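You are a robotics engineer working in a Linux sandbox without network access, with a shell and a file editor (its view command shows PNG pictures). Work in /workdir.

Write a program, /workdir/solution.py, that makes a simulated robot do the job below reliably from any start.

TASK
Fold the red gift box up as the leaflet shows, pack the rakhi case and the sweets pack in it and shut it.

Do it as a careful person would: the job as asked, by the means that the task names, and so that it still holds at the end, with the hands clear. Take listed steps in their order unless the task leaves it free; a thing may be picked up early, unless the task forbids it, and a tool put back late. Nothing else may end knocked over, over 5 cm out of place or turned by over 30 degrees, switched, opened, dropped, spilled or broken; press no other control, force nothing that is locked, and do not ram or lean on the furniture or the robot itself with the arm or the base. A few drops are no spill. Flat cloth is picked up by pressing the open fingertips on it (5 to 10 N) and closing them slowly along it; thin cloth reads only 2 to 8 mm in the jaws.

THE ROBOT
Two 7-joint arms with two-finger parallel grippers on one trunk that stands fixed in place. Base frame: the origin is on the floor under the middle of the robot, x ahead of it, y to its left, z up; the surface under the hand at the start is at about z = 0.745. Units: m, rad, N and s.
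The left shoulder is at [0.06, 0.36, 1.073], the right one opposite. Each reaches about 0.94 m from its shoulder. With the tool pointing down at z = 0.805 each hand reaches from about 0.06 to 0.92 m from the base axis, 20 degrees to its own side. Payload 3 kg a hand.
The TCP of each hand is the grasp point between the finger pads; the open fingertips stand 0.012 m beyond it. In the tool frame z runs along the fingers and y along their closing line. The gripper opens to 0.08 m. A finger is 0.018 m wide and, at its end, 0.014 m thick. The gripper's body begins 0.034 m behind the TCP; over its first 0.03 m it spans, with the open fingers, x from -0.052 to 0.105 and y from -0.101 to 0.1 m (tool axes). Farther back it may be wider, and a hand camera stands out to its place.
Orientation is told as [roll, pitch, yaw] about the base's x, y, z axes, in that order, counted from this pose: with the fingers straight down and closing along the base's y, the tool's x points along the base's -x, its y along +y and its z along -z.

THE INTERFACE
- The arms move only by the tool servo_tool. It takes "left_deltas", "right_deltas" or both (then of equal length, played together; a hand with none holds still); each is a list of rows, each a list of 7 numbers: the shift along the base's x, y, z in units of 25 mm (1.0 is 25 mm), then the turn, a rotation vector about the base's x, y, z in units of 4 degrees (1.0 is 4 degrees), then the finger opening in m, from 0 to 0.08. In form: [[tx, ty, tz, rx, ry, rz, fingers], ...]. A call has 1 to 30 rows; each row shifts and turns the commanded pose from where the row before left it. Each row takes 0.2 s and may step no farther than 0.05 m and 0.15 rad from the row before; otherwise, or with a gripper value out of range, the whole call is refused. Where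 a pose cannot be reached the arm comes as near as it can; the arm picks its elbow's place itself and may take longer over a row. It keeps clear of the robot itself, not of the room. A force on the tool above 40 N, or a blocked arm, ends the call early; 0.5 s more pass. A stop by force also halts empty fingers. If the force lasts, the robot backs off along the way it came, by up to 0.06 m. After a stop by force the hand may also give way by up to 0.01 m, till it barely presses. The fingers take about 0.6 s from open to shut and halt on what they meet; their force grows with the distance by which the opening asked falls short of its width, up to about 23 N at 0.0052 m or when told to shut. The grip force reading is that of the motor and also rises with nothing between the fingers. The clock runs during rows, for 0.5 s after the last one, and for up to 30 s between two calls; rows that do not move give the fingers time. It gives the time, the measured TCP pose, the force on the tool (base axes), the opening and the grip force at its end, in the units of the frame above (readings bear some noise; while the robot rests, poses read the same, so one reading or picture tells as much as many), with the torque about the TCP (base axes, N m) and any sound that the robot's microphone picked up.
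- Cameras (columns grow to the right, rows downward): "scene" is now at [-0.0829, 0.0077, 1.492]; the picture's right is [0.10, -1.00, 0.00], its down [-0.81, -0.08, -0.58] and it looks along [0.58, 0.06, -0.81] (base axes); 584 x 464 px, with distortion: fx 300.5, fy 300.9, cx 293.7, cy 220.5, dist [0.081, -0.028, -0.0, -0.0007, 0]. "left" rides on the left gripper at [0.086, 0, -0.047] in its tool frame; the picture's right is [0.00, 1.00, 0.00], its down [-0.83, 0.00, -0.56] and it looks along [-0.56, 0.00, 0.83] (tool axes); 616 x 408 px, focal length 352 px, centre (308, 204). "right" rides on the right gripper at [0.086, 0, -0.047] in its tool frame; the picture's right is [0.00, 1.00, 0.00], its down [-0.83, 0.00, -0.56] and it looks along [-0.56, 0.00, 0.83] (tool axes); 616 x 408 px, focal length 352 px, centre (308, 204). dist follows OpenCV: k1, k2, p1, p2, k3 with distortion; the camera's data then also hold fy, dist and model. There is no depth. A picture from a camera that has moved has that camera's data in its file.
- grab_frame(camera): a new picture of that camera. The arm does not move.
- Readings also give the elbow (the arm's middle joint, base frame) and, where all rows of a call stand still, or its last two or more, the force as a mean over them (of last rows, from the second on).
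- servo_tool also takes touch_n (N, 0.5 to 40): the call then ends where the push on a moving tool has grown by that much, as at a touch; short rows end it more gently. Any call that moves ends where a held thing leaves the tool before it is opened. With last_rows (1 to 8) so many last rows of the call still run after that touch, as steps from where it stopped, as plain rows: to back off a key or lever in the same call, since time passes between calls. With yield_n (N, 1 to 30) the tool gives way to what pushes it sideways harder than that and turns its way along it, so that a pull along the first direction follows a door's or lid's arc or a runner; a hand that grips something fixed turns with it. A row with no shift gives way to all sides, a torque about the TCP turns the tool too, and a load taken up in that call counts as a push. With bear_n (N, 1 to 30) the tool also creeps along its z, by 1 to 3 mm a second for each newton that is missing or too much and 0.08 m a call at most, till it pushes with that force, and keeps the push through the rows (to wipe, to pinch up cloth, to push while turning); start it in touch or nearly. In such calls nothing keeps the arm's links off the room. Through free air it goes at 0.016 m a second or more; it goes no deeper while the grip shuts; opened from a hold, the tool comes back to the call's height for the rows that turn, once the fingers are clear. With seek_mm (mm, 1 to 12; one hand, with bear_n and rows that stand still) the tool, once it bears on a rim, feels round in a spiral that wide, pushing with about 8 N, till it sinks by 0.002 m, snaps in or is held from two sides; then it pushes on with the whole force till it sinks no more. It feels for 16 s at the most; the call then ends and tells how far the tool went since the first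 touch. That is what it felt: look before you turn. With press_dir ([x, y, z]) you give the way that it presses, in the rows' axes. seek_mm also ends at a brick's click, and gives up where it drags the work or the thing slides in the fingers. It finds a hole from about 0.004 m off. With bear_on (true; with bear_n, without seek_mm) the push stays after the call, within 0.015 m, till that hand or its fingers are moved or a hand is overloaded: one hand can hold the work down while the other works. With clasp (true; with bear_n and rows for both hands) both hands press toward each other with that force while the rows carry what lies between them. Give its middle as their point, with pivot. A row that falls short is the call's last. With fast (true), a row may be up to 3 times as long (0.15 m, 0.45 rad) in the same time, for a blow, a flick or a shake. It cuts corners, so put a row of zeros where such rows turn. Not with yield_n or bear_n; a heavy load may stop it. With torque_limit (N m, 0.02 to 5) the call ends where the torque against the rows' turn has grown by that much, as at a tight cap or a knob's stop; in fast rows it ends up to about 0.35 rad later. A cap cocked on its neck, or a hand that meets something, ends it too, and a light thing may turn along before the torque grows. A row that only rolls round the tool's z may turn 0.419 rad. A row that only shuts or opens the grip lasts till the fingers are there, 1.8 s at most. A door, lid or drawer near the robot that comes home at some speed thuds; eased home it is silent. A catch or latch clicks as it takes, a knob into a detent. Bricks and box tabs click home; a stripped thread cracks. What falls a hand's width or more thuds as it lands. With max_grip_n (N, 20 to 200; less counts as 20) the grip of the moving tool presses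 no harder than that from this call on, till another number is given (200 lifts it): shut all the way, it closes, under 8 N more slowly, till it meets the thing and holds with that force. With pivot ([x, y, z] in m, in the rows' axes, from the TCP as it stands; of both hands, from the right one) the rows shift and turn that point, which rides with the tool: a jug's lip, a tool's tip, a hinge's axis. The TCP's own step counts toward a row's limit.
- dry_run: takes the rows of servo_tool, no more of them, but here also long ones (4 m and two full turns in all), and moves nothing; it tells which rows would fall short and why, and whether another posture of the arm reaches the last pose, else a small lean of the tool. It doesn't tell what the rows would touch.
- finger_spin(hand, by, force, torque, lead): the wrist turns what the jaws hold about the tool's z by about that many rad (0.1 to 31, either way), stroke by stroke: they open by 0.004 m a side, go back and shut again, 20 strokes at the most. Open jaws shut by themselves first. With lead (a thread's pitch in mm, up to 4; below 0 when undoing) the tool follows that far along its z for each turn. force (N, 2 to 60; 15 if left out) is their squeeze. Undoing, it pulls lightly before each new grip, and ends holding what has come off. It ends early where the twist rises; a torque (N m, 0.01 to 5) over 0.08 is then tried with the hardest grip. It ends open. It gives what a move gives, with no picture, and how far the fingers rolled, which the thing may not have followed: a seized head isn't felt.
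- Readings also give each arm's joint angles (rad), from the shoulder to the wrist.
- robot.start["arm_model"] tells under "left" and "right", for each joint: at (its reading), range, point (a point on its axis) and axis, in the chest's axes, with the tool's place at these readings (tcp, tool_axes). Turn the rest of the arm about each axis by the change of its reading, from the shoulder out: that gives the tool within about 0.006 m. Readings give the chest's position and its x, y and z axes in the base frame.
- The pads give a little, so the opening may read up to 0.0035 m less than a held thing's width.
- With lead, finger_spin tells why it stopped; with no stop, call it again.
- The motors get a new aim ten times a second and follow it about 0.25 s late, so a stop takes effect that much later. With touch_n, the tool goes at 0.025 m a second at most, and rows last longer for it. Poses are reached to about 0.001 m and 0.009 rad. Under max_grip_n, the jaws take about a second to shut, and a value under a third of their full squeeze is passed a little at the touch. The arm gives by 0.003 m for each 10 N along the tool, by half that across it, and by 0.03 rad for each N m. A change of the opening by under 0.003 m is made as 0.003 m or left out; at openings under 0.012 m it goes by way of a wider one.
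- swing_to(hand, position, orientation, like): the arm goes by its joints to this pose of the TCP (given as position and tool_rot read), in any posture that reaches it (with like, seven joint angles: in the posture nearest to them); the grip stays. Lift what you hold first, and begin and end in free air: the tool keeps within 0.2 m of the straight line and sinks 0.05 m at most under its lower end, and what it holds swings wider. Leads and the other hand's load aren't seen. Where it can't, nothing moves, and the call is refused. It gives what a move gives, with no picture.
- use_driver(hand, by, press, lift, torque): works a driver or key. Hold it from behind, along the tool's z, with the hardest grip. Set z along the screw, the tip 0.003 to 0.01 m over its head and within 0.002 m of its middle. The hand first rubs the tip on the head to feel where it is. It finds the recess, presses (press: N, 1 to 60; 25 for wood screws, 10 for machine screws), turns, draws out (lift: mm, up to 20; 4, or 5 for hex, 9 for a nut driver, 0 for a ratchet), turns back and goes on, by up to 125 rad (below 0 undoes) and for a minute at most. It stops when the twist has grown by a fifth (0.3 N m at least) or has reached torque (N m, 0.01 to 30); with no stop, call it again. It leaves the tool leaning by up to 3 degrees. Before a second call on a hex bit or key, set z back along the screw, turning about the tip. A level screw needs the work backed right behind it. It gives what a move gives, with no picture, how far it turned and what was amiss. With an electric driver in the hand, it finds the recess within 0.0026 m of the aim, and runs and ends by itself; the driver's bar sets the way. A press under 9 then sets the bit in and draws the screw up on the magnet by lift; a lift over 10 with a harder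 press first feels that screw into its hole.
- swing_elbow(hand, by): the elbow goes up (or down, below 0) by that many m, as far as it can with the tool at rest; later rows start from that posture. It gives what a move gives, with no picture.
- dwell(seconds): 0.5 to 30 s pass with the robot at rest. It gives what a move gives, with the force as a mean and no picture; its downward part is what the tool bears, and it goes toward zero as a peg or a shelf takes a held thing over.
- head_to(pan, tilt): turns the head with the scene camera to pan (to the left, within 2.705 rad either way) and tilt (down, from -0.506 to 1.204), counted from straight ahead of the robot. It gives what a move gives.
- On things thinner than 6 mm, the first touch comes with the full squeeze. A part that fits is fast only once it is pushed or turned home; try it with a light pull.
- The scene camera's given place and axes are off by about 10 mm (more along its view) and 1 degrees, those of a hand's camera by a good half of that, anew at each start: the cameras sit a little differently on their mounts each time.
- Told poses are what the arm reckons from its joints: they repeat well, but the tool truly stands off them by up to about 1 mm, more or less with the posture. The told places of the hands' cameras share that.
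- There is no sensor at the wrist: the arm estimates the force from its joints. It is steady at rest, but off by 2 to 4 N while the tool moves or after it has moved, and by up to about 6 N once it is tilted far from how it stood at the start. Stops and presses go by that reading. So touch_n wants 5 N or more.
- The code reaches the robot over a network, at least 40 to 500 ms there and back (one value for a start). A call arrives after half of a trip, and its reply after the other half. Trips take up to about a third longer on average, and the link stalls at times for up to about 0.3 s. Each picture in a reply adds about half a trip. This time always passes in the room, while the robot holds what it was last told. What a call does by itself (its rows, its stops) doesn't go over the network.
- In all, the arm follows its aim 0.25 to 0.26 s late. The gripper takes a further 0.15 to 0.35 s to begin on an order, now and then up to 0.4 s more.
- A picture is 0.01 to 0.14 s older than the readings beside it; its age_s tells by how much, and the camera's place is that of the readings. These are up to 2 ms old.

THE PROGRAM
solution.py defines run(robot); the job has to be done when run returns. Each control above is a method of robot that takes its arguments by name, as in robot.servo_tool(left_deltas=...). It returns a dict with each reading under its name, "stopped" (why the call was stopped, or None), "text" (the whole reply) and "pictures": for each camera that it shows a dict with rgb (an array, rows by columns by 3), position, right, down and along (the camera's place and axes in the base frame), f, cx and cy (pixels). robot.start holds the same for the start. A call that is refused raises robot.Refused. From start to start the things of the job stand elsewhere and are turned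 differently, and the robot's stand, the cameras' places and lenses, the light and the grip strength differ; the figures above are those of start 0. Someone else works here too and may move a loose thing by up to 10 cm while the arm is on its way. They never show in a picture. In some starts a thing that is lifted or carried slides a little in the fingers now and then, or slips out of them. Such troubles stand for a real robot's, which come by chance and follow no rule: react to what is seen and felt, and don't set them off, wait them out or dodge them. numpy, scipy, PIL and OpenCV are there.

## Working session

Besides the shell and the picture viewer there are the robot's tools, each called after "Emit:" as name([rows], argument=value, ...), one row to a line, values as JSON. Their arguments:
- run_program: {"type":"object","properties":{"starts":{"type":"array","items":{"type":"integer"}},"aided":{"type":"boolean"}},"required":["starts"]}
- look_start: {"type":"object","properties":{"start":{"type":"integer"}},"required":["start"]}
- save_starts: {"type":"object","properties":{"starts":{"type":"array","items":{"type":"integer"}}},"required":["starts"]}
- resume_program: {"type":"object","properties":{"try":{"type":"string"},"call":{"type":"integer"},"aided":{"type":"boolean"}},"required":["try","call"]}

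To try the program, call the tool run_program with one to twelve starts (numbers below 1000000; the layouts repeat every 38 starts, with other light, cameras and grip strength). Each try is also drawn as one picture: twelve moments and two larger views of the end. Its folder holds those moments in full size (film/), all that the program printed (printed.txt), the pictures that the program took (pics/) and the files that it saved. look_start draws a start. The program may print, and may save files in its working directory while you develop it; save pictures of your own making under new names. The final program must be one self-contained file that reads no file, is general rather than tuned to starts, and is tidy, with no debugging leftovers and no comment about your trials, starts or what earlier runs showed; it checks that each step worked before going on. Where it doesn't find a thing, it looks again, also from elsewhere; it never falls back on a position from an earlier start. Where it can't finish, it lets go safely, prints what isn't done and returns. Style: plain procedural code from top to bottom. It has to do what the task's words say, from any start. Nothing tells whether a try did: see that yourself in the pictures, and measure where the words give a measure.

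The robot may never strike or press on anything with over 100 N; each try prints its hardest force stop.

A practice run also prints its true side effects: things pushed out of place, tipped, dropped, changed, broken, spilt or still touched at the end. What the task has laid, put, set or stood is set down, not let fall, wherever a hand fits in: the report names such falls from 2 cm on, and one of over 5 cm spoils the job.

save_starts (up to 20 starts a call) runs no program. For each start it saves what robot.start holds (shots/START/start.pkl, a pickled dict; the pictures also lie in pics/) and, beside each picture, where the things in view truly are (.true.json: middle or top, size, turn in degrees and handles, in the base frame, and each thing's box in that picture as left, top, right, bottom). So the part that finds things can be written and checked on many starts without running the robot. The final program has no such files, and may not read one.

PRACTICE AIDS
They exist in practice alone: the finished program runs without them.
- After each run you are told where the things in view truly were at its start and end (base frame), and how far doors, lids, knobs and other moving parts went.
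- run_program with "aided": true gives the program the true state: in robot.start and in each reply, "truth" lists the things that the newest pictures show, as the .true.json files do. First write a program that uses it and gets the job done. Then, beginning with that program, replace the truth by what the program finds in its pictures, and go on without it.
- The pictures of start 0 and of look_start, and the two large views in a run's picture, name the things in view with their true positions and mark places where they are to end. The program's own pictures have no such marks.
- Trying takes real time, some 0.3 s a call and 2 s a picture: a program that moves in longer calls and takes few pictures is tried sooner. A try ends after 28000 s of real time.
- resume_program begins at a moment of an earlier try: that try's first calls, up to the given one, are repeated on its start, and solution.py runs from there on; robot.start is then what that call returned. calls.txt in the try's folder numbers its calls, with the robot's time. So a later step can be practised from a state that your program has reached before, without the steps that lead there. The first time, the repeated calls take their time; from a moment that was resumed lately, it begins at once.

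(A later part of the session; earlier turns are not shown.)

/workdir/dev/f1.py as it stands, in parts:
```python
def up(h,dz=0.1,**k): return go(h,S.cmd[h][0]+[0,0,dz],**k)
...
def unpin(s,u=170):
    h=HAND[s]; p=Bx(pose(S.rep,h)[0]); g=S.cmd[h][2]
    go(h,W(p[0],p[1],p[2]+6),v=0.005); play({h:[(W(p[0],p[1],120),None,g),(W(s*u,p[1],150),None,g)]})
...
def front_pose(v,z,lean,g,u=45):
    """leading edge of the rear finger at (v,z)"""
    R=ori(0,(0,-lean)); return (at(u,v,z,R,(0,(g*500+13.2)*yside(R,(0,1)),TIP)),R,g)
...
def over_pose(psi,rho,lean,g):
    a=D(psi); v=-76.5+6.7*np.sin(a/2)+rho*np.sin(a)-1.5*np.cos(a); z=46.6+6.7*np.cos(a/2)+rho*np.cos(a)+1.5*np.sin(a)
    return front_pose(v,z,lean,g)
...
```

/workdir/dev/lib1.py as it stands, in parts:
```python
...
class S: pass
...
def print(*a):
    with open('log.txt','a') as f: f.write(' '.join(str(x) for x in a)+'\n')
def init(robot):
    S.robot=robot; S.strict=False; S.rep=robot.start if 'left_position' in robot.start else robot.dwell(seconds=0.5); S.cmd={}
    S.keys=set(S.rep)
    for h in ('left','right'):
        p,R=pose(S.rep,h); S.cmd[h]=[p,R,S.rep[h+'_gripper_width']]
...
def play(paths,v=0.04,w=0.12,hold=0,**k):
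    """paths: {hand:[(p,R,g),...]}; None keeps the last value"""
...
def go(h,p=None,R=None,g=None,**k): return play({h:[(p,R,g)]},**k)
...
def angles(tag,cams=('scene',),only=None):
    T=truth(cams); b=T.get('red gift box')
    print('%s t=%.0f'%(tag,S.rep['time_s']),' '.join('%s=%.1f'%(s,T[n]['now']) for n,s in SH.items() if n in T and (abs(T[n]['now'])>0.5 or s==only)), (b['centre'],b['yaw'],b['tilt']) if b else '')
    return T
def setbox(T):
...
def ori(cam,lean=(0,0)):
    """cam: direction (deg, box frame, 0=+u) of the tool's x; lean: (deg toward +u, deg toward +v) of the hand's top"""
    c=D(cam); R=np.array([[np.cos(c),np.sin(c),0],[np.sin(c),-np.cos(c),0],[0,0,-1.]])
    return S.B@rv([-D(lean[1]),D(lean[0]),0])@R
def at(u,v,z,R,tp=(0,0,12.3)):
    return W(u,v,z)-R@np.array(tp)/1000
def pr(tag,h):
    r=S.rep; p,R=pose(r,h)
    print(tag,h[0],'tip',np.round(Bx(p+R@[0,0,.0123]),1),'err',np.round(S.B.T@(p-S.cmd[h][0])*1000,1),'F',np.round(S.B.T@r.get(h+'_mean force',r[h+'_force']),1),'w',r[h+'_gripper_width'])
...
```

```bash
cd /workdir; ls; ls dev; cat dev/lib1.py
```

```text
dev
pics
runs
shots
solution.py
start0
e1.py
e10.py
e11.py
e12.py
e13.py
e14.py
e15.py
e16.py
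e2.py
e3.py
e4.py
e5.py
e6.py
e7.py
e8.py
e9.py
f1.py
geo.py
lib0.py
lib1.py
ortho.py
sh2.sh
show.sh
import numpy as np, cv2, time
from scipy.spatial.transform import Rotation as Rot
R0=np.diag([-1.,1,-1])
D=np.radians
def rpy(r): return Rot.from_euler('xyz',r).as_matrix()@R0
def rv(v): return Rot.from_rotvec(v).as_matrix()
def pose(rep,h): return np.array(rep[h+'_position'],float), rpy(rep[h+'_tool_rot'])
class S: pass
np.set_printoptions(suppress=True,precision=1)
def print(*a):
    with open('log.txt','a') as f: f.write(' '.join(str(x) for x in a)+'\n')
def init(robot):
    S.robot=robot; S.strict=False; S.rep=robot.start if 'left_position' in robot.start else robot.dwell(seconds=0.5); S.cmd={}
    S.keys=set(S.rep)
    for h in ('left','right'):
        p,R=pose(S.rep,h); S.cmd[h]=[p,R,S.rep[h+'_gripper_width']]
def sync(h):
    p,R=pose(S.rep,h); S.cmd[h][0]=p; S.cmd[h][1]=R
def play(paths,v=0.04,w=0.12,hold=0,**k):
    """paths: {hand:[(p,R,g),...]}; None keeps the last value"""
    n=max(len(x) for x in paths.values()); seq={h:[] for h in paths}
    cur={h:list(S.cmd[h]) for h in paths}
    for i in range(n):
        nxt={}; m=1
        for h,x in paths.items():
            t=x[i] if i<len(x) else (None,None,None)
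            t=[c if a is None else a for a,c in zip(t,cur[h])]; t[0]=np.array(t[0],float); nxt[h]=t
            r=Rot.from_matrix(t[1]@cur[h][1].T).as_rotvec()
            m=max(m,int(np.ceil(np.linalg.norm(t[0]-cur[h][0])/v-1e-6)),int(np.ceil(np.linalg.norm(r)/w-1e-6)))
        for h,t in nxt.items():
            r=Rot.from_matrix(t[1]@cur[h][1].T).as_rotvec(); d=t[0]-cur[h][0]
            for j in range(1,m+1):
                seq[h].append(([float(a) for a in d/m/0.025]+[float(a) for a in r/m/D(4)]+[float(t[2])],[cur[h][0]+d*j/m,rv(r*j/m)@cur[h][1],t[2]]))
            cur[h]=t
    for h in seq:
        for _ in range(hold): seq[h].append(([0.]*6+[float(cur[h][2])],list(cur[h])))
    N=len(next(iter(seq.values())))
    for i in range(0,N,30):
        S.rep=S.robot.servo_tool(**{h+'_deltas':[a for a,_ in seq[h][i:i+30]] for h in seq},**k)
        for h in seq: S.cmd[h]=list(seq[h][min(N,i+30)-1][1])
        if S.rep['stopped']:
            if 'touch_n' not in k: print('STOP',S.rep['stopped'])
            for h in S.cmd: sync(h)
            return False
        for l in S.rep['text'].split('\n'):
            if l.split(':')[0] not in S.keys and not 'joints allow' in l and not 'mean' in l and not 'still pressing' in l and not 'stops so far' in l: print('NOTE',l[:300])
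        if 'out of reach' in S.rep['text']:
            for h in seq: sync(h)
            if S.strict: raise SystemExit
            return False
    return True
def go(h,p=None,R=None,g=None,**k): return play({h:[(p,R,g)]},**k)
def truth(cams=('scene',)):
    T={}
    for c in cams:
        r=S.robot.grab_frame(camera=c)
        t=r['truth']
        for x in (t['things'] if isinstance(t,dict) else t): T[x['name'].replace('red gift box ','')]=x
    return T
SH={'left side':'LS','right side':'RS','left front ear':'LFE','right front ear':'RFE','left back ear':'LBE','right back ear':'RBE','front wall':'FW','wall top':'WT','inner wall':'IW','back wall':'BW','lid':'LID','left lid wing':'LW','right lid wing':'RW','lid flap':'FL'}
def angles(tag,cams=('scene',),only=None):
    T=truth(cams); b=T.get('red gift box')
    print('%s t=%.0f'%(tag,S.rep['time_s']),' '.join('%s=%.1f'%(s,T[n]['now']) for n,s in SH.items() if n in T and (abs(T[n]['now'])>0.5 or s==only)), (b['centre'],b['yaw'],b['tilt']) if b else '')
    return T
def setbox(T):
    b=T['red gift box']; S.c=np.array(b['centre'][:2]+[0.745]); y=D(b['yaw'])
    ps=[(np.array(T[n]['pivot'][:2]),q) for n,q in (('lid',(0,.1216)),('back wall',(0,.0766)),('front wall',(0,-.0766)),('wall top',(0,-.1216)),('left side',(-.0815,0)),('right side',(.0815,0)),('lid flap',(0,.2648)),('inner wall',(0,-.1283)),('left lid wing',(-.077,.1933)),('right lid wing',(.077,.1933))) if n in T]
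    if not all(abs(x.get('now',0))<2 for n,x in T.items() if n in ('back wall','front wall','lid','wall top')):
        ps=[(p,q) for p,q in ps if abs(q[1])<.1]
    if len(ps)>1:
        A=np.array([p for p,q in ps]);Q=np.array([q for p,q in ps]); a=A-A.mean(0);q=Q-Q.mean(0)
        y=np.arctan2((q[:,0]*a[:,1]-q[:,1]*a[:,0]).sum(),(q*a).sum()); S.c[:2]=A.mean(0)-rv([0,0,y])[:2,:2]@Q.mean(0)
    S.B=rv([0,0,y])
def W(u,v,z): return S.c+S.B@np.array([u,v,z])/1000
def Bx(p): return S.B.T@(np.array(p)-S.c)*1000
def ori(cam,lean=(0,0)):
    """cam: direction (deg, box frame, 0=+u) of the tool's x; lean: (deg toward +u, deg toward +v) of the hand's top"""
    c=D(cam); R=np.array([[np.cos(c),np.sin(c),0],[np.sin(c),-np.cos(c),0],[0,0,-1.]])
    return S.B@rv([-D(lean[1]),D(lean[0]),0])@R
def at(u,v,z,R,tp=(0,0,12.3)):
    return W(u,v,z)-R@np.array(tp)/1000
def pr(tag,h):
    r=S.rep; p,R=pose(r,h)
    print(tag,h[0],'tip',np.round(Bx(p+R@[0,0,.0123]),1),'err',np.round(S.B.T@(p-S.cmd[h][0])*1000,1),'F',np.round(S.B.T@r.get(h+'_mean force',r[h+'_force']),1),'w',r[h+'_gripper_width'])
def row(a,b,g=0.0):
    return [float(x) for x in (b[0]-a[0])/0.025]+[float(x) for x in Rot.from_matrix(b[1]@a[1].T).as_rotvec()/D(4)]+[g]
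def dry(paths):
    k={}
    n=max(len(x) for x in paths.values())
    for h,x in paths.items():
        x=[S.cmd[h]]+list(x)+[x[-1]]*(n-len(x))
        k[h+'_deltas']=[row(a,b,b[2]) for a,b in zip(x,x[1:])]
    return S.robot.dry_run(**k)
HAND={1:'right',-1:'left'}
TIP=12.4
def yside(R,d):
    """sign of the tool's y that points along box direction d=(du,dv)"""
    return np.sign((S.B.T@R)[:2,1]@np.array(d,float))
def pin_pose(s,u,v,z,lean=20,g=0.08):
    R=ori(90-90*s,(s*lean,0)); return (at(u,v,z,R,(9 if lean else 0,0,TIP)),R,g)
def press(h,n=22,**k):
    """from touching: push down n newtons"""
    d=n/2600; return go(h,S.cmd[h][0]+np.array([-0.3*d,0,-d]),v=0.003,hold=2,**k)
```

```bash
cd /workdir; cat dev/f1.py; cat dev/e9.py; cat dev/e14.py; cat dev/show.sh dev/sh2.sh; ls runs
```

```text
def up(h,dz=0.1,**k): return go(h,S.cmd[h][0]+[0,0,dz],**k)
def pin(s,u,v=0,n=26,z=3,g=0.08):
    h=HAND[s]
    play({h:[pin_pose(s,u,v,110,0,g),pin_pose(s,u,v,z+10,0,g)]}); go(h,*pin_pose(s,u,v,z,0,g),v=0.004); press(h,n)
def unpin(s,u=170):
    h=HAND[s]; p=Bx(pose(S.rep,h)[0]); g=S.cmd[h][2]
    go(h,W(p[0],p[1],p[2]+6),v=0.005); play({h:[(W(p[0],p[1],120),None,g),(W(s*u,p[1],150),None,g)]})
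def side_pose(s,a,lean,d,sq=0):
    R=ori(90-90*s,(s*lean,0)); c,n=np.cos(D(a)),np.sin(D(a))
    if a<90-lean:
        q=(45.2-sq)*np.array([c,n])+1.5*np.array([n,-c])-d*np.array([np.sin(D(lean)),np.cos(D(lean))])
    else: q=(45.2-d)*np.array([c,n])+(1.5-sq)*np.array([n,-c])
    return (at(s*(81.5+q[0]),0,1.5+q[1],R,(-9,0,TIP)),R,0)
def fold_side(s,top=158):
    h=HAND[s]; R=ori(90-90*s,(s*10,0))
    play({h:[(at(s*134,0,110,R,(-9,0,TIP)),R,0),(at(s*134,0,12,R,(-9,0,TIP)),R,0)]})
    go(h,at(s*131,0,3.3,R,(-9,0,TIP)),v=0.004)
    play({h:[side_pose(s,*x) for x in ((10,10,4.4,2),(15,12,4,3),(20,15,4,3),(30,20,4.5,3),(45,20,6,2),(60,20,8,1),(75,20,9,0),(90,20,9,0),(105,20,9,0),(120,20,9,0),(135,20,9,0),(top,20,9,0))]},v=0.006,hold=2)
    S.robot.dwell(seconds=20); pr('side',h); angles('',(h,))
    play({h:[side_pose(s,a,20,9) for a in (140,125,110,95,80,70)]},v=0.012)
    go(h,S.cmd[h][0]+S.B@[s*0.02,0,0.08]); angles('rel',(h,))
def ear_pose(s,t,e,dz=0,sig=84,r=33,lean=10):
    """s: side, t: -1 front, +1 back"""
    R=ori(90-90*s,(s*lean,0)); c,n=np.cos(D(e)),np.sin(D(e))
    a,v,b=-r*n+1.5*c,73+r*c+1.5*n,41
    u=81.5+a*np.sin(D(sig))+b*np.cos(D(sig)); z=1.5+b*np.sin(D(sig))-a*np.cos(D(sig))
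    u+=9*np.clip(c/0.35,-1,1)-10*np.tan(D(lean)); v+=13.2*np.clip(n/0.35,-1,1)
    return (at(s*u,t*v,z-10+dz,R),R,0)
def fold_ear(s,t,top=165):
    h=HAND[s]
    play({h:[ear_pose(s,t,-45,70),ear_pose(s,t,-45,25)]})
    assert go(h,*ear_pose(s,t,-45),v=0.008)
    assert play({h:[ear_pose(s,t,e) for e in np.linspace(-30,top,14)]},v=0.008,hold=2); pr('ear',h); pr('',HAND[-s]); angles('',(h,))
    play({h:[ear_pose(s,t,e) for e in np.linspace(top,65,7)[1:]]+[ear_pose(s,t,65,60)]},v=0.015); angles('rel',(h,))
def pad_lift(h,cam,P,out,L,top,back,want=1.4,step=7,g=0.05,log=True):
    P=np.array(P,float); out=np.array(out,float)
    R=ori(cam,3*out); tp=(0,g*500*yside(R,out),TIP)
    def arc(a,r):
        q=P+out*((L+r)*np.cos(D(a))-L); return (at(q[0],q[1],0.2+(L+r)*np.sin(D(a)),R,tp),R,g)
    p=arc(0,8)[0]
    play({h:[(p+[0,0,0.11],R,g),(p+[0,0,0.012],R,g)]}); go(h,p,v=0.004)
    w0=S.rep[h+'_gripper_width']; r=0; 
    def load(): return (S.rep[h+'_gripper_width']-w0)*1000
    for i in range(6):
        go(h,*arc(0,r),v=0.003,hold=1)
        if abs(load()-want)<0.25: break
        r-=np.clip((want-load())/0.42,-2.5,2.5)
    print('contact r=%.1f w=%.1f'%(r,load()))
    n=int(np.ceil(D(top)*L/step)); path=[]; drift=0
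    for a in np.linspace(0,top,n+1)[1:]:
        e=np.clip((want-load())/0.42,-2,2); drift=0.6*drift+0.3*e; r-=0.7*e+drift
        assert go(h,*arc(a,r),v=0.005); path.append((a,r))
        if log: angles('a=%.0f r=%.1f w=%.1f'%(a,r,load()),(h,))
        if load()<0.15: print('LOST'); return False
    play({h:[arc(a,r+2) for a,r in path[::-1] if a>back]+[arc(back,15)]},v=0.008); 
    go(h,S.cmd[h][0]+[0,0,0.05]); angles('rel',(h,)); return True
def nudge(s):
    h=HAND[s]
    assert play({h:[side_pose(s,50,20,-30),side_pose(s,55,20,9)]},v=0.03)
    assert play({h:[side_pose(s,a,20,9) for a in (70,85,94,85,70,55)]},v=0.008); go(h,W(s*170,0,150)); angles('nudge',(h,))
def front_pose(v,z,lean,g,u=45):
    """leading edge of the rear finger at (v,z)"""
    R=ori(0,(0,-lean)); return (at(u,v,z,R,(0,(g*500+13.2)*yside(R,(0,1)),TIP)),R,g)
def chain_pose(a,lean,d,sq,g):
    c,n=np.cos(D(a)),np.sin(D(a))
    if a<90-lean: q=(97-sq)*np.array([c,n])+1.5*np.array([n,-c])-d*np.array([np.sin(D(lean)),np.cos(D(lean))])
    else: q=(97-d)*np.array([c,n])+(1.5-sq)*np.array([n,-c])
    return front_pose(-76.5-q[0],1.5+q[1],lean,g)
def over_pose(psi,rho,lean,g):
    a=D(psi); v=-76.5+6.7*np.sin(a/2)+rho*np.sin(a)-1.5*np.cos(a); z=46.6+6.7*np.cos(a/2)+rho*np.cos(a)+1.5*np.sin(a)
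    return front_pose(v,z,lean,g)
def front_second(u=45):
    h='right'; g=0.05; R=ori(0,(0,-4)); tp=(0,g*500*yside(R,(0,-1)),TIP)
    def P(phi,r): return (at(u,-76.5-r*np.cos(D(phi)),0.6+r*np.sin(D(phi)),R,tp),R,g)
    assert go(h,P(0,106)[0]+[0,0,0.012],R,g); assert go(h,*P(0,104),v=0.004)
    pts=[(0,94.5),(8,93.5),(16,92),(24,90),(32,88),(42,85.5),(52,83),(62,81),(72,80)]
    for x in pts:
        assert go(h,*P(*x),v=0.004); angles('phi%d w=%.4f'%(x[0],S.rep[h+'_gripper_width']),(h,))
    play({h:[P(a,r+3) for a,r in pts[::-1] if a>20]+[P(20,110)]},v=0.008); angles('rel',(h,))
def precrease(s,rest=0,top=35):
    """pin side s, lift the other edge"""
    hp,hl=HAND[s],HAND[-s]
    R=ori(-90,(-s*3,0)); g=0.05
    tp=(0,g*500*yside(R,(-s,0)),TIP)
    e=81.5+45.2*np.cos(D(rest))
    play({hp:[pin_pose(s,s*99,0,120),pin_pose(s,s*99,0,12)],hl:[(at(-s*(e+7),0,120,R,tp),R,g),(at(-s*(e+7),0,10,R,tp),R,g)]})
    play({hp:[pin_pose(s,s*99,0,3)],hl:[(at(-s*(e+5),0,0.2,R,tp),R,g)]},v=0.004)
    press(hp,22); pr('pin',hp)
    L=81.5+e
    def arc(a,sq=3.5): return at(s*(81.5-(L-sq)*np.cos(D(a))),0,0.2+(L-sq)*np.sin(D(a)),R,tp)
    go(hl,arc(0),v=0.003,hold=2); pr('sq',hl)
    a0=0
    for a in (5,10,15,20,28,top):
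        play({hl:[(arc(x),R,g) for x in np.linspace(a0,a,4)[1:]]},v=0.008,hold=2); a0=a
        pr('arc%d'%a,hl); pr('',hp); angles('',(hp,))
    play({hl:[(arc(x),R,g) for x in np.linspace(a0,14,5)[1:]]+[(arc(14,-12),R,g)]},v=0.01,hold=2); angles('back',(hp,'scene'))
    go(hl,S.cmd[hl][0]+S.B@[-s*0.02,0,0.08])
    play({hp:[pin_pose(s,s*99,0,3),pin_pose(s,s*99,0,12)]},v=0.003); go(hp,*pin_pose(s,s*120,0,120))
    T=angles('done',('scene',hp)); setbox(T); return T
def run(robot):
    init(robot)
    setbox(angles('start'))
    T=precrease(1)
    T=precrease(-1,T['right side']['now'])
def run(robot):
    init(robot)
    setbox(angles('start'))
    pin(-1,-40); fold_side(1); unpin(-1); setbox(angles('R',('scene',)))
    pin(1,45); fold_side(-1); unpin(1); setbox(angles('L',('scene',)))
    pin(1,55,n=18); fold_ear(-1,1); fold_ear(-1,-1); nudge(-1); unpin(1); setbox(angles('LE',('scene',)))
    pin(-1,-55,n=18); fold_ear(1,1); fold_ear(1,-1); nudge(1); lift_front(); go('right',W(170,-100,150)); unpin(-1); setbox(angles('RE',('scene',)))
cd /workdir; date; d=$(ls -d runs/* | tail -1); echo $d; cat $d/log.txt | cut -c1-${1:-200}
bash /workdir/dev/show.sh 300 | sed -E "s/ ($1)=[-0-9.]*//g; s/err \[[^]]*\]//; s/  */ /g; s/, 0\.74[67]\]/]/"
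003_start0
004_start0
005_start14
006_start14
007_start14
008_start14
009_start14
010_start14
011_start14
012_start14
013_start14
014_start14
015_start14
016_start14
017_start14
018_start14
019_start14
020_start14
021_start14
022_start14
023_start14
024_start14
025_start14
026_start14
027_start14
028_start14
```

```bash
cd /workdir; cat solution.py | tail -30; cat dev/e15.py dev/e16.py; ls runs/028_start14 runs/028_start14/pics | head -50; tail -5 runs/028_start14/calls.txt; cat runs/028_start14/log.txt | cut -c1-200 | tail -30; ls pics start0 start0/pics
```

```text
        if load()<0.15: print('LOST'); return False
    play({h:[arc(a,r+2) for a,r in path[::-1] if a>back]+[arc(back,15)]},v=0.008); 
    go(h,S.cmd[h][0]+[0,0,0.05]); angles('rel',(h,)); return True
def nudge(s):
    h=HAND[s]
    assert play({h:[side_pose(s,50,20,-30),side_pose(s,55,20,9)]},v=0.03)
    assert play({h:[side_pose(s,a,20,9) for a in (70,85,94,85,70,55)]},v=0.008); go(h,W(s*170,0,150)); angles('nudge',(h,))
def front_pose(v,z,lean,g,u=45):
    """leading edge of the rear finger at (v,z)"""
    R=ori(0,(0,-lean)); return (at(u,v,z,R,(0,(g*500+13.2)*yside(R,(0,1)),TIP)),R,g)
def chain_pose(a,lean,d,sq,g):
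    c,n=np.cos(D(a)),np.sin(D(a))
    if a<90-lean: q=(97-sq)*np.array([c,n])+1.5*np.array([n,-c])-d*np.array([np.sin(D(lean)),np.cos(D(lean))])
    else: q=(97-d)*np.array([c,n])+(1.5-sq)*np.array([n,-c])
    return front_pose(-76.5-q[0],1.5+q[1],lean,g)
def over_pose(psi,rho,lean,g):
    a=D(psi); v=-76.5+6.7*np.sin(a/2)+rho*np.sin(a)-1.5*np.cos(a); z=46.6+6.7*np.cos(a/2)+rho*np.cos(a)+1.5*np.sin(a)
    return front_pose(v,z,lean,g)
def front_second(u=45):
    h='right'; g=0.05; R=ori(0,(0,-4)); tp=(0,g*500*yside(R,(0,-1)),TIP)
    def P(phi,r): return (at(u,-76.5-r*np.cos(D(phi)),0.6+r*np.sin(D(phi)),R,tp),R,g)
    assert go(h,P(0,106)[0]+[0,0,0.012],R,g); assert go(h,*P(0,104),v=0.004)
    pts=[(0,94.5),(8,93.5),(16,92),(24,90),(32,88),(42,85.5),(52,83),(62,81),(72,80)]
    for x in pts:
        assert go(h,*P(*x),v=0.004); angles('phi%d w=%.4f'%(x[0],S.rep[h+'_gripper_width']),(h,))
    play({h:[P(a,r+3) for a,r in pts[::-1] if a>20]+[P(20,110)]},v=0.008); angles('rel',(h,))
def run(robot):
    init(robot)
    setbox(angles('start',('scene',)))
    pin(-1,-45,85,n=24); assert pad_lift('right',0,(45,-173.5),(0,-1),65,26,2,log=False); front_second()
def run(robot):
    init(robot)
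    setbox(angles('start',('scene','left')))
    s,t,h=-1,-1,'left'
    S.cmd['right'][0]+=[0,0,0]
    play({h:[ear_pose(s,t,-45,70),ear_pose(s,t,-45,25)]})
    assert go(h,*ear_pose(s,t,-45),v=0.008)
    for e in np.linspace(-30,165,14):
        go(h,*ear_pose(s,t,e),v=0.008,hold=2); pr('e%d'%e,h); angles('',(h,))
def run(robot):
    init(robot)
    setbox(angles('start',('scene',)))
    pin(-1,-45,85,n=24); assert pad_lift('right',0,(45,-173.5),(0,-1),65,26,2,log=False); front_second()
runs/028_start14:
calls.txt
film
film.png
log.txt
pics
printed.txt
solution.py

runs/028_start14/pics:
167_scene.json
167_scene.png
168_scene.json
168_scene.png
185_right.json
185_right.png
189_right.json
189_right.png
191_right.json
191_right.png
194_right.json
194_right.png
196_right.json
196_right.png
198_right.json
198_right.png
200_right.json
200_right.png
202_right.json
202_right.png
204_right.json
204_right.png
206_right.json
206_right.png
208_right.json
208_right.png
170 266.4 s grab_frame
171 267.8 s servo_tool
172 267.9 s grab_frame
173 271.3 s servo_tool
174 271.4 s grab_frame
start t=232 LS=85.4 RS=87.5 LFE=83.7 RFE=84.2 LBE=83.6 RBE=83.7 LW=1.4 ([0.483, -0.022, 0.747], -89.0, 0)
contact r=-3.1 w=1.2
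rel t=252 LS=85.4 RS=87.5 LFE=83.7 RFE=84.2 LBE=83.5 RBE=83.7 WT=0.6 IW=0.7 LW=1.4 RW=1.4 ([0.484, -0.022, 0.746], -89.0, 0)
phi0 w=0.0510 t=256 LS=85.4 RS=87.5 LFE=83.7 RFE=84.2 LBE=83.5 RBE=83.7 WT=0.6 IW=0.7 LW=1.4 RW=1.4 ([0.484, -0.022, 0.746], -89.0, 0)
phi8 w=0.0511 t=257 LS=85.4 RS=87.5 LFE=83.7 RFE=84.2 LBE=83.5 RBE=83.7 FW=4.9 WT=3.4 IW=2.8 LW=1.4 RW=1.4 ([0.484, -0.023, 0.746], -89.0, 0)
phi16 w=0.0517 t=259 LS=85.4 RS=87.5 LFE=83.7 RFE=84.2 LBE=83.5 RBE=83.7 FW=6.7 WT=9.1 IW=8.4 LW=1.4 RW=1.4 ([0.484, -0.023, 0.746], -89.0, 0)
phi24 w=0.0517 t=260 LS=85.4 RS=87.5 LFE=83.7 RFE=84.2 LBE=83.5 RBE=83.7 FW=8.2 WT=14.9 IW=14.1 LW=1.4 RW=1.4 ([0.485, -0.023, 0.746], -89.0, 0)
phi32 w=0.0510 t=262 LS=85.4 RS=87.5 LFE=83.7 RFE=84.2 LBE=83.5 RBE=83.7 FW=8.3 WT=30.6 IW=14.7 LW=1.4 RW=1.4 ([0.485, -0.023, 0.746], -89.0, 0)
phi42 w=0.0504 t=263 LS=85.4 RS=87.5 LFE=83.7 RFE=84.2 LBE=83.5 RBE=83.7 FW=12.2 WT=41.6 IW=14.4 LW=1.4 RW=1.4 ([0.485, -0.023, 0.746], -89.0, 0)
phi52 w=0.0503 t=265 LS=85.4 RS=87.5 LFE=83.7 RFE=84.2 LBE=83.5 RBE=83.7 FW=17.8 WT=49.6 IW=14.0 LW=1.4 RW=1.4 ([0.485, -0.023, 0.746], -89.0, 0)
phi62 w=0.0503 t=266 LS=85.4 RS=87.5 LFE=83.7 RFE=84.2 LBE=83.5 RBE=83.7 FW=25.1 WT=56.5 IW=12.9 LW=1.4 RW=1.4 ([0.485, -0.023, 0.746], -89.0, 0)
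phi72 w=0.0501 t=268 LS=85.4 RS=87.5 LFE=83.7 RFE=84.2 LBE=83.5 RBE=83.7 FW=33.7 WT=60.3 IW=12.3 LW=1.4 RW=1.4 ([0.485, -0.023, 0.746], -89.0, 0)
rel t=271 LS=85.4 RS=87.5 LFE=83.7 RFE=84.2 LBE=83.5 RBE=83.7 FW=8.8 WT=24.2 LW=1.4 RW=1.4 ([0.485, -0.023, 0.746], -89.0, 0)
pics:

start0:
pics

start0/pics:
000_left.json
000_left.png
000_right.json
000_right.png
000_scene.json
000_scene.png
```

View /workdir/start0/pics/000_scene.png

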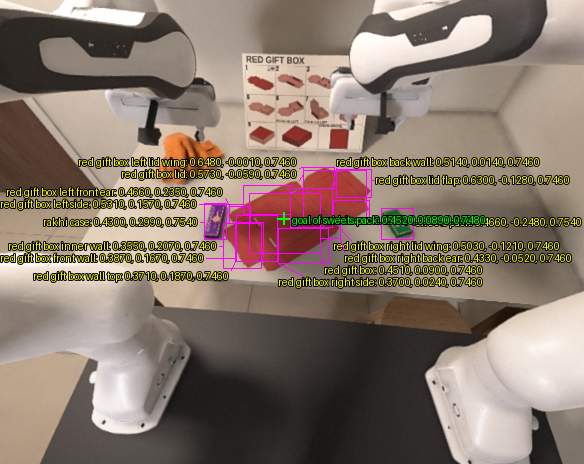

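```bash
cd /workdir/dev; cat > e17.py <<'EOF'
def run(robot):
    init(robot)
    setbox(angles('start',('scene',)))
    h='right'; g=0.04
    go(h,S.cmd[h][0]+S.B@[0,-0.015,0.0],v=0.01)
    assert play({h:[front_pose(-186,25,5,g),front_pose(-183,7,5,g)]},v=0.006)
    angles('in',(h,))
    for x in ((-168,9,6),(-160,20,9),(-150,33,12),(-135,50,15),(-115,68,15),(-95,78,15),(-75,81,12)):
        ok=go(h,*front_pose(*x,g),v=0.006,hold=1); pr(str(x),h); angles('',(h,))
        if not ok: return
    for x in ((30,33,9),(60,35,3),(90,39,0)):
        ok=go(h,*over_pose(*x,g),v=0.006,hold=1); pr(str(x),h); angles('',(h,))
        if not ok: return
    for x in ((-33,44),(-35,38),(-38,32),(-41,26)):
        ok=go(h,*front_pose(*x,0,g),v=0.004,hold=1); pr(str(x),h); angles('',(h,))
        if not ok: return
    angles('end',('scene','left'))
EOF
cat lib1.py f1.py e17.py > ../solution.py
```

```text
(no output)
```

Emit:
resume_program(try="028_start14", call=174, aided=true)

```text
start 14: the program ran to its end; ended at 298 s after 34 calls; force stops 0; side effects: post box is still touched; post box inner is still touched; post box lid is still touched; picture: runs/029_start14/film.png
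truly, at the start (base frame, m): red gift box middle [0.475, -0.02, 0.746], turned -89.0 degrees; rakhi case middle [0.553, 0.188, 0.754], turned -168.0 degrees; red gift box inside top [0.477, -0.02, 0.748], turned -89.0 degrees; sweets pack middle [0.553, -0.249, 0.754], turned 146.0 degrees; red gift box right back ear middle [0.576, -0.123, 0.746], turned to 0.0 degrees (shut 90.0, open 0.0); red gift box right side middle [0.477, -0.125, 0.746], turned to 0.0 degrees (shut 90.0, open 0.0); red gift box right lid wing middle [0.673, -0.111, 0.746], turned to 0.0 degrees (shut 90.0, open 0.0); red gift box right front ear middle [0.375, -0.126, 0.746], turned to -0.0 degrees (shut 90.0, open 0.0); red gift box back wall middle [0.575, -0.019, 0.746], turned to -0.0 degrees (shut 90.0, open 0.0); orange t-shirt middle [0.721, 0.405, 0.777], its own corners (two of the hem, then the upper outer ends) [[0.642, 0.4, 0.746], [0.714, 0.408, 0.746], [0.77, 0.306, 0.746], [0.666, 0.482, 0.746]], the middle of its top edge [0.805, 0.382, 0.75], 20% lying open; red gift box left back ear middle [0.572, 0.085, 0.746], turned to 0.0 degrees (shut 90.0, open 0.0); red gift box left lid wing middle [0.67, 0.077, 0.746], turned to 0.0 degrees (shut 90.0, open 0.0); red gift box lid middle [0.669, -0.017, 0.746], turned to 0.0 degrees (shut 90.0, open 0.0); red gift box left side middle [0.474, 0.084, 0.746], turned to 0.0 degrees (shut 90.0, open 0.0); red gift box front wall middle [0.376, -0.022, 0.746], turned to -0.0 degrees (shut 90.0, open 0.0); red gift box wall top middle [0.35, -0.023, 0.746], turned to -0.0 degrees (shut 90.0, open 0.0)
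truly, at the end (base frame, m): red gift box middle [0.485, -0.023, 0.746], turned -89.0 degrees; rakhi case middle [0.553, 0.188, 0.754], turned -168.0 degrees; red gift box inside top [0.486, -0.023, 0.748], turned -89.0 degrees; red gift box left back ear middle [0.56, 0.034, 0.769], turned to 83.5 degrees (shut 90.0, open 0.0); red gift box right front ear middle [0.412, -0.077, 0.769], turned to 89.5 degrees (shut 90.0, open 0.0); red gift box wall top middle [0.411, -0.025, 0.791], turned to 97.9 degrees (shut 90.0, open 0.0); red gift box front wall middle [0.408, -0.025, 0.769], turned to 88.7 degrees (shut 90.0, open 0.0); red gift box back wall middle [0.584, -0.021, 0.746], turned to -0.0 degrees (shut 90.0, open 0.0); red gift box inner wall middle [0.429, -0.024, 0.774], turned to 40.3 degrees (shut 90.0, open 0.0); red gift box right side middle [0.486, -0.105, 0.769], turned to 90.1 degrees (shut 90.0, open 0.0); red gift box left side middle [0.483, 0.058, 0.769], turned to 90.0 degrees (shut 90.0, open 0.0); red gift box lid middle [0.678, -0.02, 0.746], turned to 0.0 degrees (shut 90.0, open 0.0); red gift box left lid wing middle [0.679, 0.074, 0.747], turned to 1.4 degrees (shut 90.0, open 0.0); red gift box lid flap middle [0.767, -0.018, 0.747], turned to 0.0 degrees (shut 90.0, open 0.0); gift box leaflet middle [0.943, -0.082, 0.878], turned -96.0 degrees; orange t-shirt middle [0.721, 0.405, 0.777], its own corners (two of the hem, then the upper outer ends) [[0.642, 0.4, 0.746], [0.714, 0.408, 0.746], [0.77, 0.306, 0.746], [0.666, 0.482, 0.746]], the middle of its top edge [0.805, 0.382, 0.75], 20% lying open
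truly, parts that move: red gift box right back ear turns from 90 (shut) to 0 (open) degrees: 0 at the start, 0 to 83.7 on the way, 83.7 at the end; red gift box right side turns from 90 (shut) to 0 (open) degrees: 0 at the start, 0 to 90.1 on the way, 90.1 at the end; red gift box right lid wing turns from 90 (shut) to 0 (open) degrees: 0 at the start, 0 to 1.4 on the way, 1.3 at the end; red gift box right front ear turns from 90 (shut) to 0 (open) degrees: -0 at the start, -0 to 93.2 on the way, 89.5 at the end; red gift box back wall turns from 90 (shut) to 0 (open) degrees: -0 at the start, -0 to -0 on the way, -0 at the end; red gift box left back ear turns from 90 (shut) to 0 (open) degrees: 0 at the start, 0 to 83.6 on the way, 83.5 at the end; red gift box left lid wing turns from 90 (shut) to 0 (open) degrees: 0 at the start, 0 to 1.4 on the way, 1.4 at the end; red gift box lid turns from 90 (shut) to 0 (open) degrees: 0 at the start, 0 to 0 on the way, 0 at the end
```

```bash
bash /workdir/dev/sh2.sh 'LW|RW|LBE|RBE'
```

```text
Fri Jan 1 13:03:18 UTC 2027
runs/029_start14
start t=271 LS=85.4 RS=87.5 LFE=83.7 RFE=84.2 FW=8.8 WT=24.2 ([0.485, -0.023], -89.0, 0)
in t=276 LS=85.4 RS=87.5 LFE=83.7 RFE=84.2 FW=9.1 WT=21.8 IW=-1.1 ([0.485, -0.023], -89.0, 0)
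(-168, 9, 6) r tip [ 45.7 -201.5 5.5] F [-0.2 -2.8 -2. ] w 0.0391
 t=277 LS=85.4 RS=87.5 LFE=83.7 RFE=84.2 FW=6.1 WT=28.6 ([0.485, -0.023], -89.0, 0)
(-160, 20, 9) r tip [ 45.3 -193.3 14.9] F [-0.8 -2.7 -0.4] w 0.0391
 t=279 LS=85.4 RS=87.5 LFE=83.7 RFE=84.2 FW=9.6 WT=34.2 IW=2.1 ([0.485, -0.023], -89.0, 0)
(-150, 33, 12) r tip [ 45.2 -182.9 25.8] F [ 0.8 -0.1 -2.8] w 0.0395
 t=280 LS=85.4 RS=87.5 LFE=83.7 RFE=84.2 FW=15.6 WT=37.7 IW=3.2 ([0.485, -0.023], -89.0, 0)
(-135, 50, 15) r tip [ 45.2 -167.2 41.3] F [-0.7 -1.5 -2. ] w 0.0393
 t=282 LS=85.4 RS=87.5 LFE=83.7 RFE=84.2 FW=23.6 WT=41.5 IW=4.3 ([0.485, -0.023], -89.0, 0)
(-115, 68, 15) r tip [ 45.3 -147.5 58.4] F [-1. -1. -3.3] w 0.0393
 t=284 LS=85.4 RS=87.5 LFE=83.7 RFE=84.2 FW=38.9 WT=44.2 IW=4.6 ([0.485, -0.023], -89.0, 0)
(-95, 78, 15) r tip [ 44.5 -127.3 68.2] F [ 1.2 -1.4 -2.5] w 0.0393
 t=286 LS=85.3 RS=87.0 LFE=84.1 RFE=85.3 FW=54.1 WT=45.4 IW=5.0 ([0.485, -0.023], -89.0, 0)
(-75, 81, 12) r tip [ 44.7 -108.1 73.5] F [-1.8 -3.3 0. ] w 0.0393
 t=287 LS=85.2 RS=86.7 LFE=86.3 RFE=86.9 FW=67.5 WT=46.4 IW=5.4 ([0.485, -0.023], -89.0, 0)
(30, 33, 9) r tip [ 45.1 -93.3 76.6] F [ 1. -1.7 -1.7] w 0.0393
 t=289 LS=85.2 RS=86.7 LFE=87.8 RFE=88.2 FW=77.6 WT=45.4 IW=5.3 ([0.485, -0.023], -89.0, 0)
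(60, 35, 3) r tip [ 44.7 -77.1 69.1] F [-0.1 -0.9 -0.6] w 0.0396
 t=290 LS=85.2 RS=86.7 LFE=88.8 RFE=88.9 FW=84.1 WT=56.9 IW=8.6 ([0.485, -0.023], -89.0, 0)
(90, 39, 0) r tip [ 44.6 -65.6 53. ] F [-0.7 2.8 1.2] w 0.0398
 t=292 LS=86.9 RS=87.6 LFE=95.3 RFE=93.2 FW=90.3 WT=73.4 IW=10.8 ([0.485, -0.023], -89.0, 0)
(-33, 44) r tip [ 44.7 -65.4 44.5] F [1.6 1.2 2.6] w 0.0398
 t=294 LS=89.0 RS=88.9 LFE=91.8 RFE=92.7 FW=89.9 WT=87.5 IW=10.8 ([0.485, -0.023], -89.0, 0)
(-35, 38) r tip [ 44.8 -67.2 39.5] F [-0.1 1.7 2.6] w 0.0399
 t=295 LS=90.0 RS=90.1 LFE=89.7 RFE=90.5 FW=88.6 WT=97.3 IW=11.7 ([0.485, -0.023], -89.0, 0)
(-38, 32) r tip [ 44.5 -69.6 33.7] F [3.1 3.5 5.7] w 0.0402
 t=296 LS=90.0 RS=90.1 LFE=89.5 RFE=89.7 FW=88.7 WT=97.9 IW=25.4 ([0.485, -0.023], -89.0, 0)
(-41, 26) r tip [ 44.4 -72.5 27.8] F [0.6 3. 4.8] w 0.0402
 t=298 LS=90.0 RS=90.1 LFE=89.5 RFE=89.5 FW=88.7 WT=97.9 IW=40.2 ([0.485, -0.023], -89.0, 0)
end t=298 LS=90.0 RS=90.1 LFE=89.5 RFE=89.5 FW=88.7 WT=97.9 IW=40.3 ([0.485, -0.023], -89.0, 0)
```

```bash
cd /workdir; ls runs/029_start14/pics | tail -8; tail -3 runs/029_start14/calls.txt; python3 -c "
from PIL import Image
import glob
f=sorted(glob.glob('runs/029_start14/pics/*.png'))[-3:]
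ims=[Image.open(x) for x in f]
W=sum(i.width for i in ims);H=max(i.height for i in ims)
o=Image.new('RGB',(W,H));x=0
for i in ims:o.paste(i,(x,0));x+=i.width
o.save('/tmp/a.png')"
```

```text
240_right.json
240_right.png
242_right.json
242_right.png
243_scene.json
243_scene.png
244_left.json
244_left.png
206 297.8 s grab_frame
207 297.9 s grab_frame
208 298.1 s grab_frame
```

View /tmp/a.png

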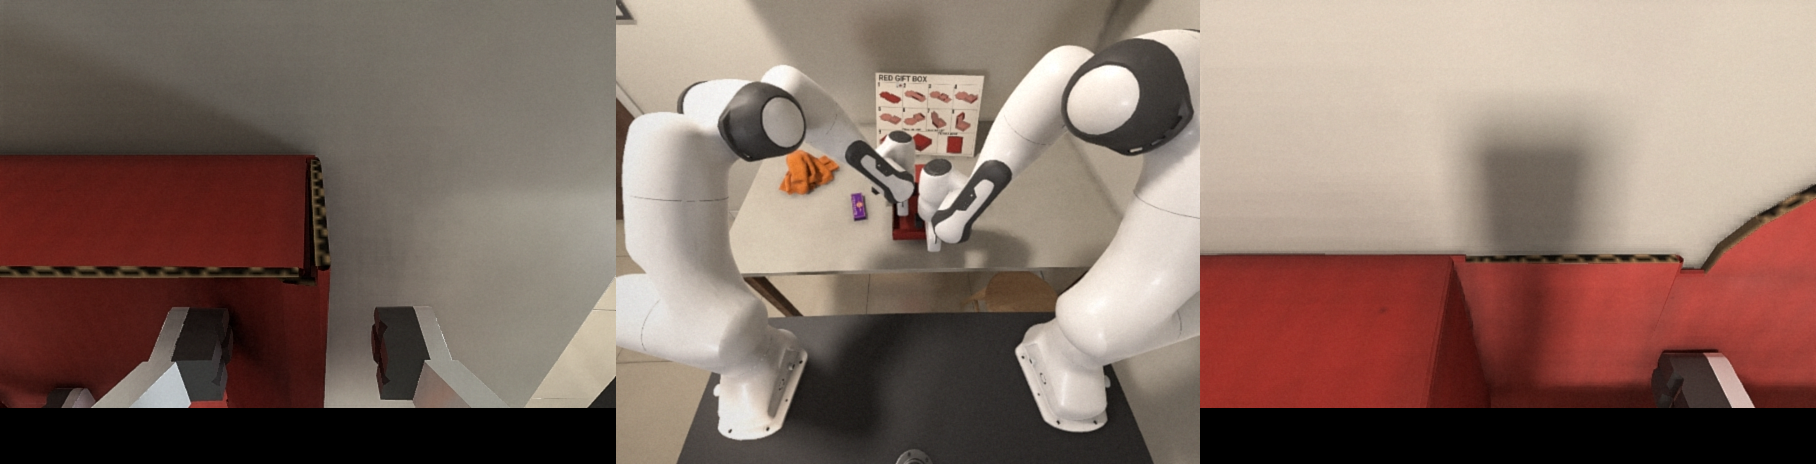

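```bash
cd /workdir/dev; cat > e18.py <<'EOF'
def run(robot):
    init(robot)
    setbox(angles('start',('scene',)))
    h='right'; R=ori(0)
    S.cmd[h][2]=0.04
    for z,g in ((24,0.034),(20,0.028),(16,0.022),(14,0.016),(14,0.012),(14,0.0)):
        ok=go(h,at(45,-73.2,z,R),R,g,v=0.004,hold=4); pr(str((z,g)),h); angles('',(h,)); print(S.rep['text'][-300:] if 'click' in S.rep['text'] else '')
        if not ok: return
    go(h,g=0.016,hold=4); angles('open16',(h,))
    go(h,g=0.04,hold=4); angles('open40',(h,))
    up(h,0.1); unpin(-1)
    go(h,W(170,-100,150))
    angles('end',('scene','left','right'))
EOF
cat lib1.py f1.py e18.py > ../solution.py
```

```text
(no output)
```

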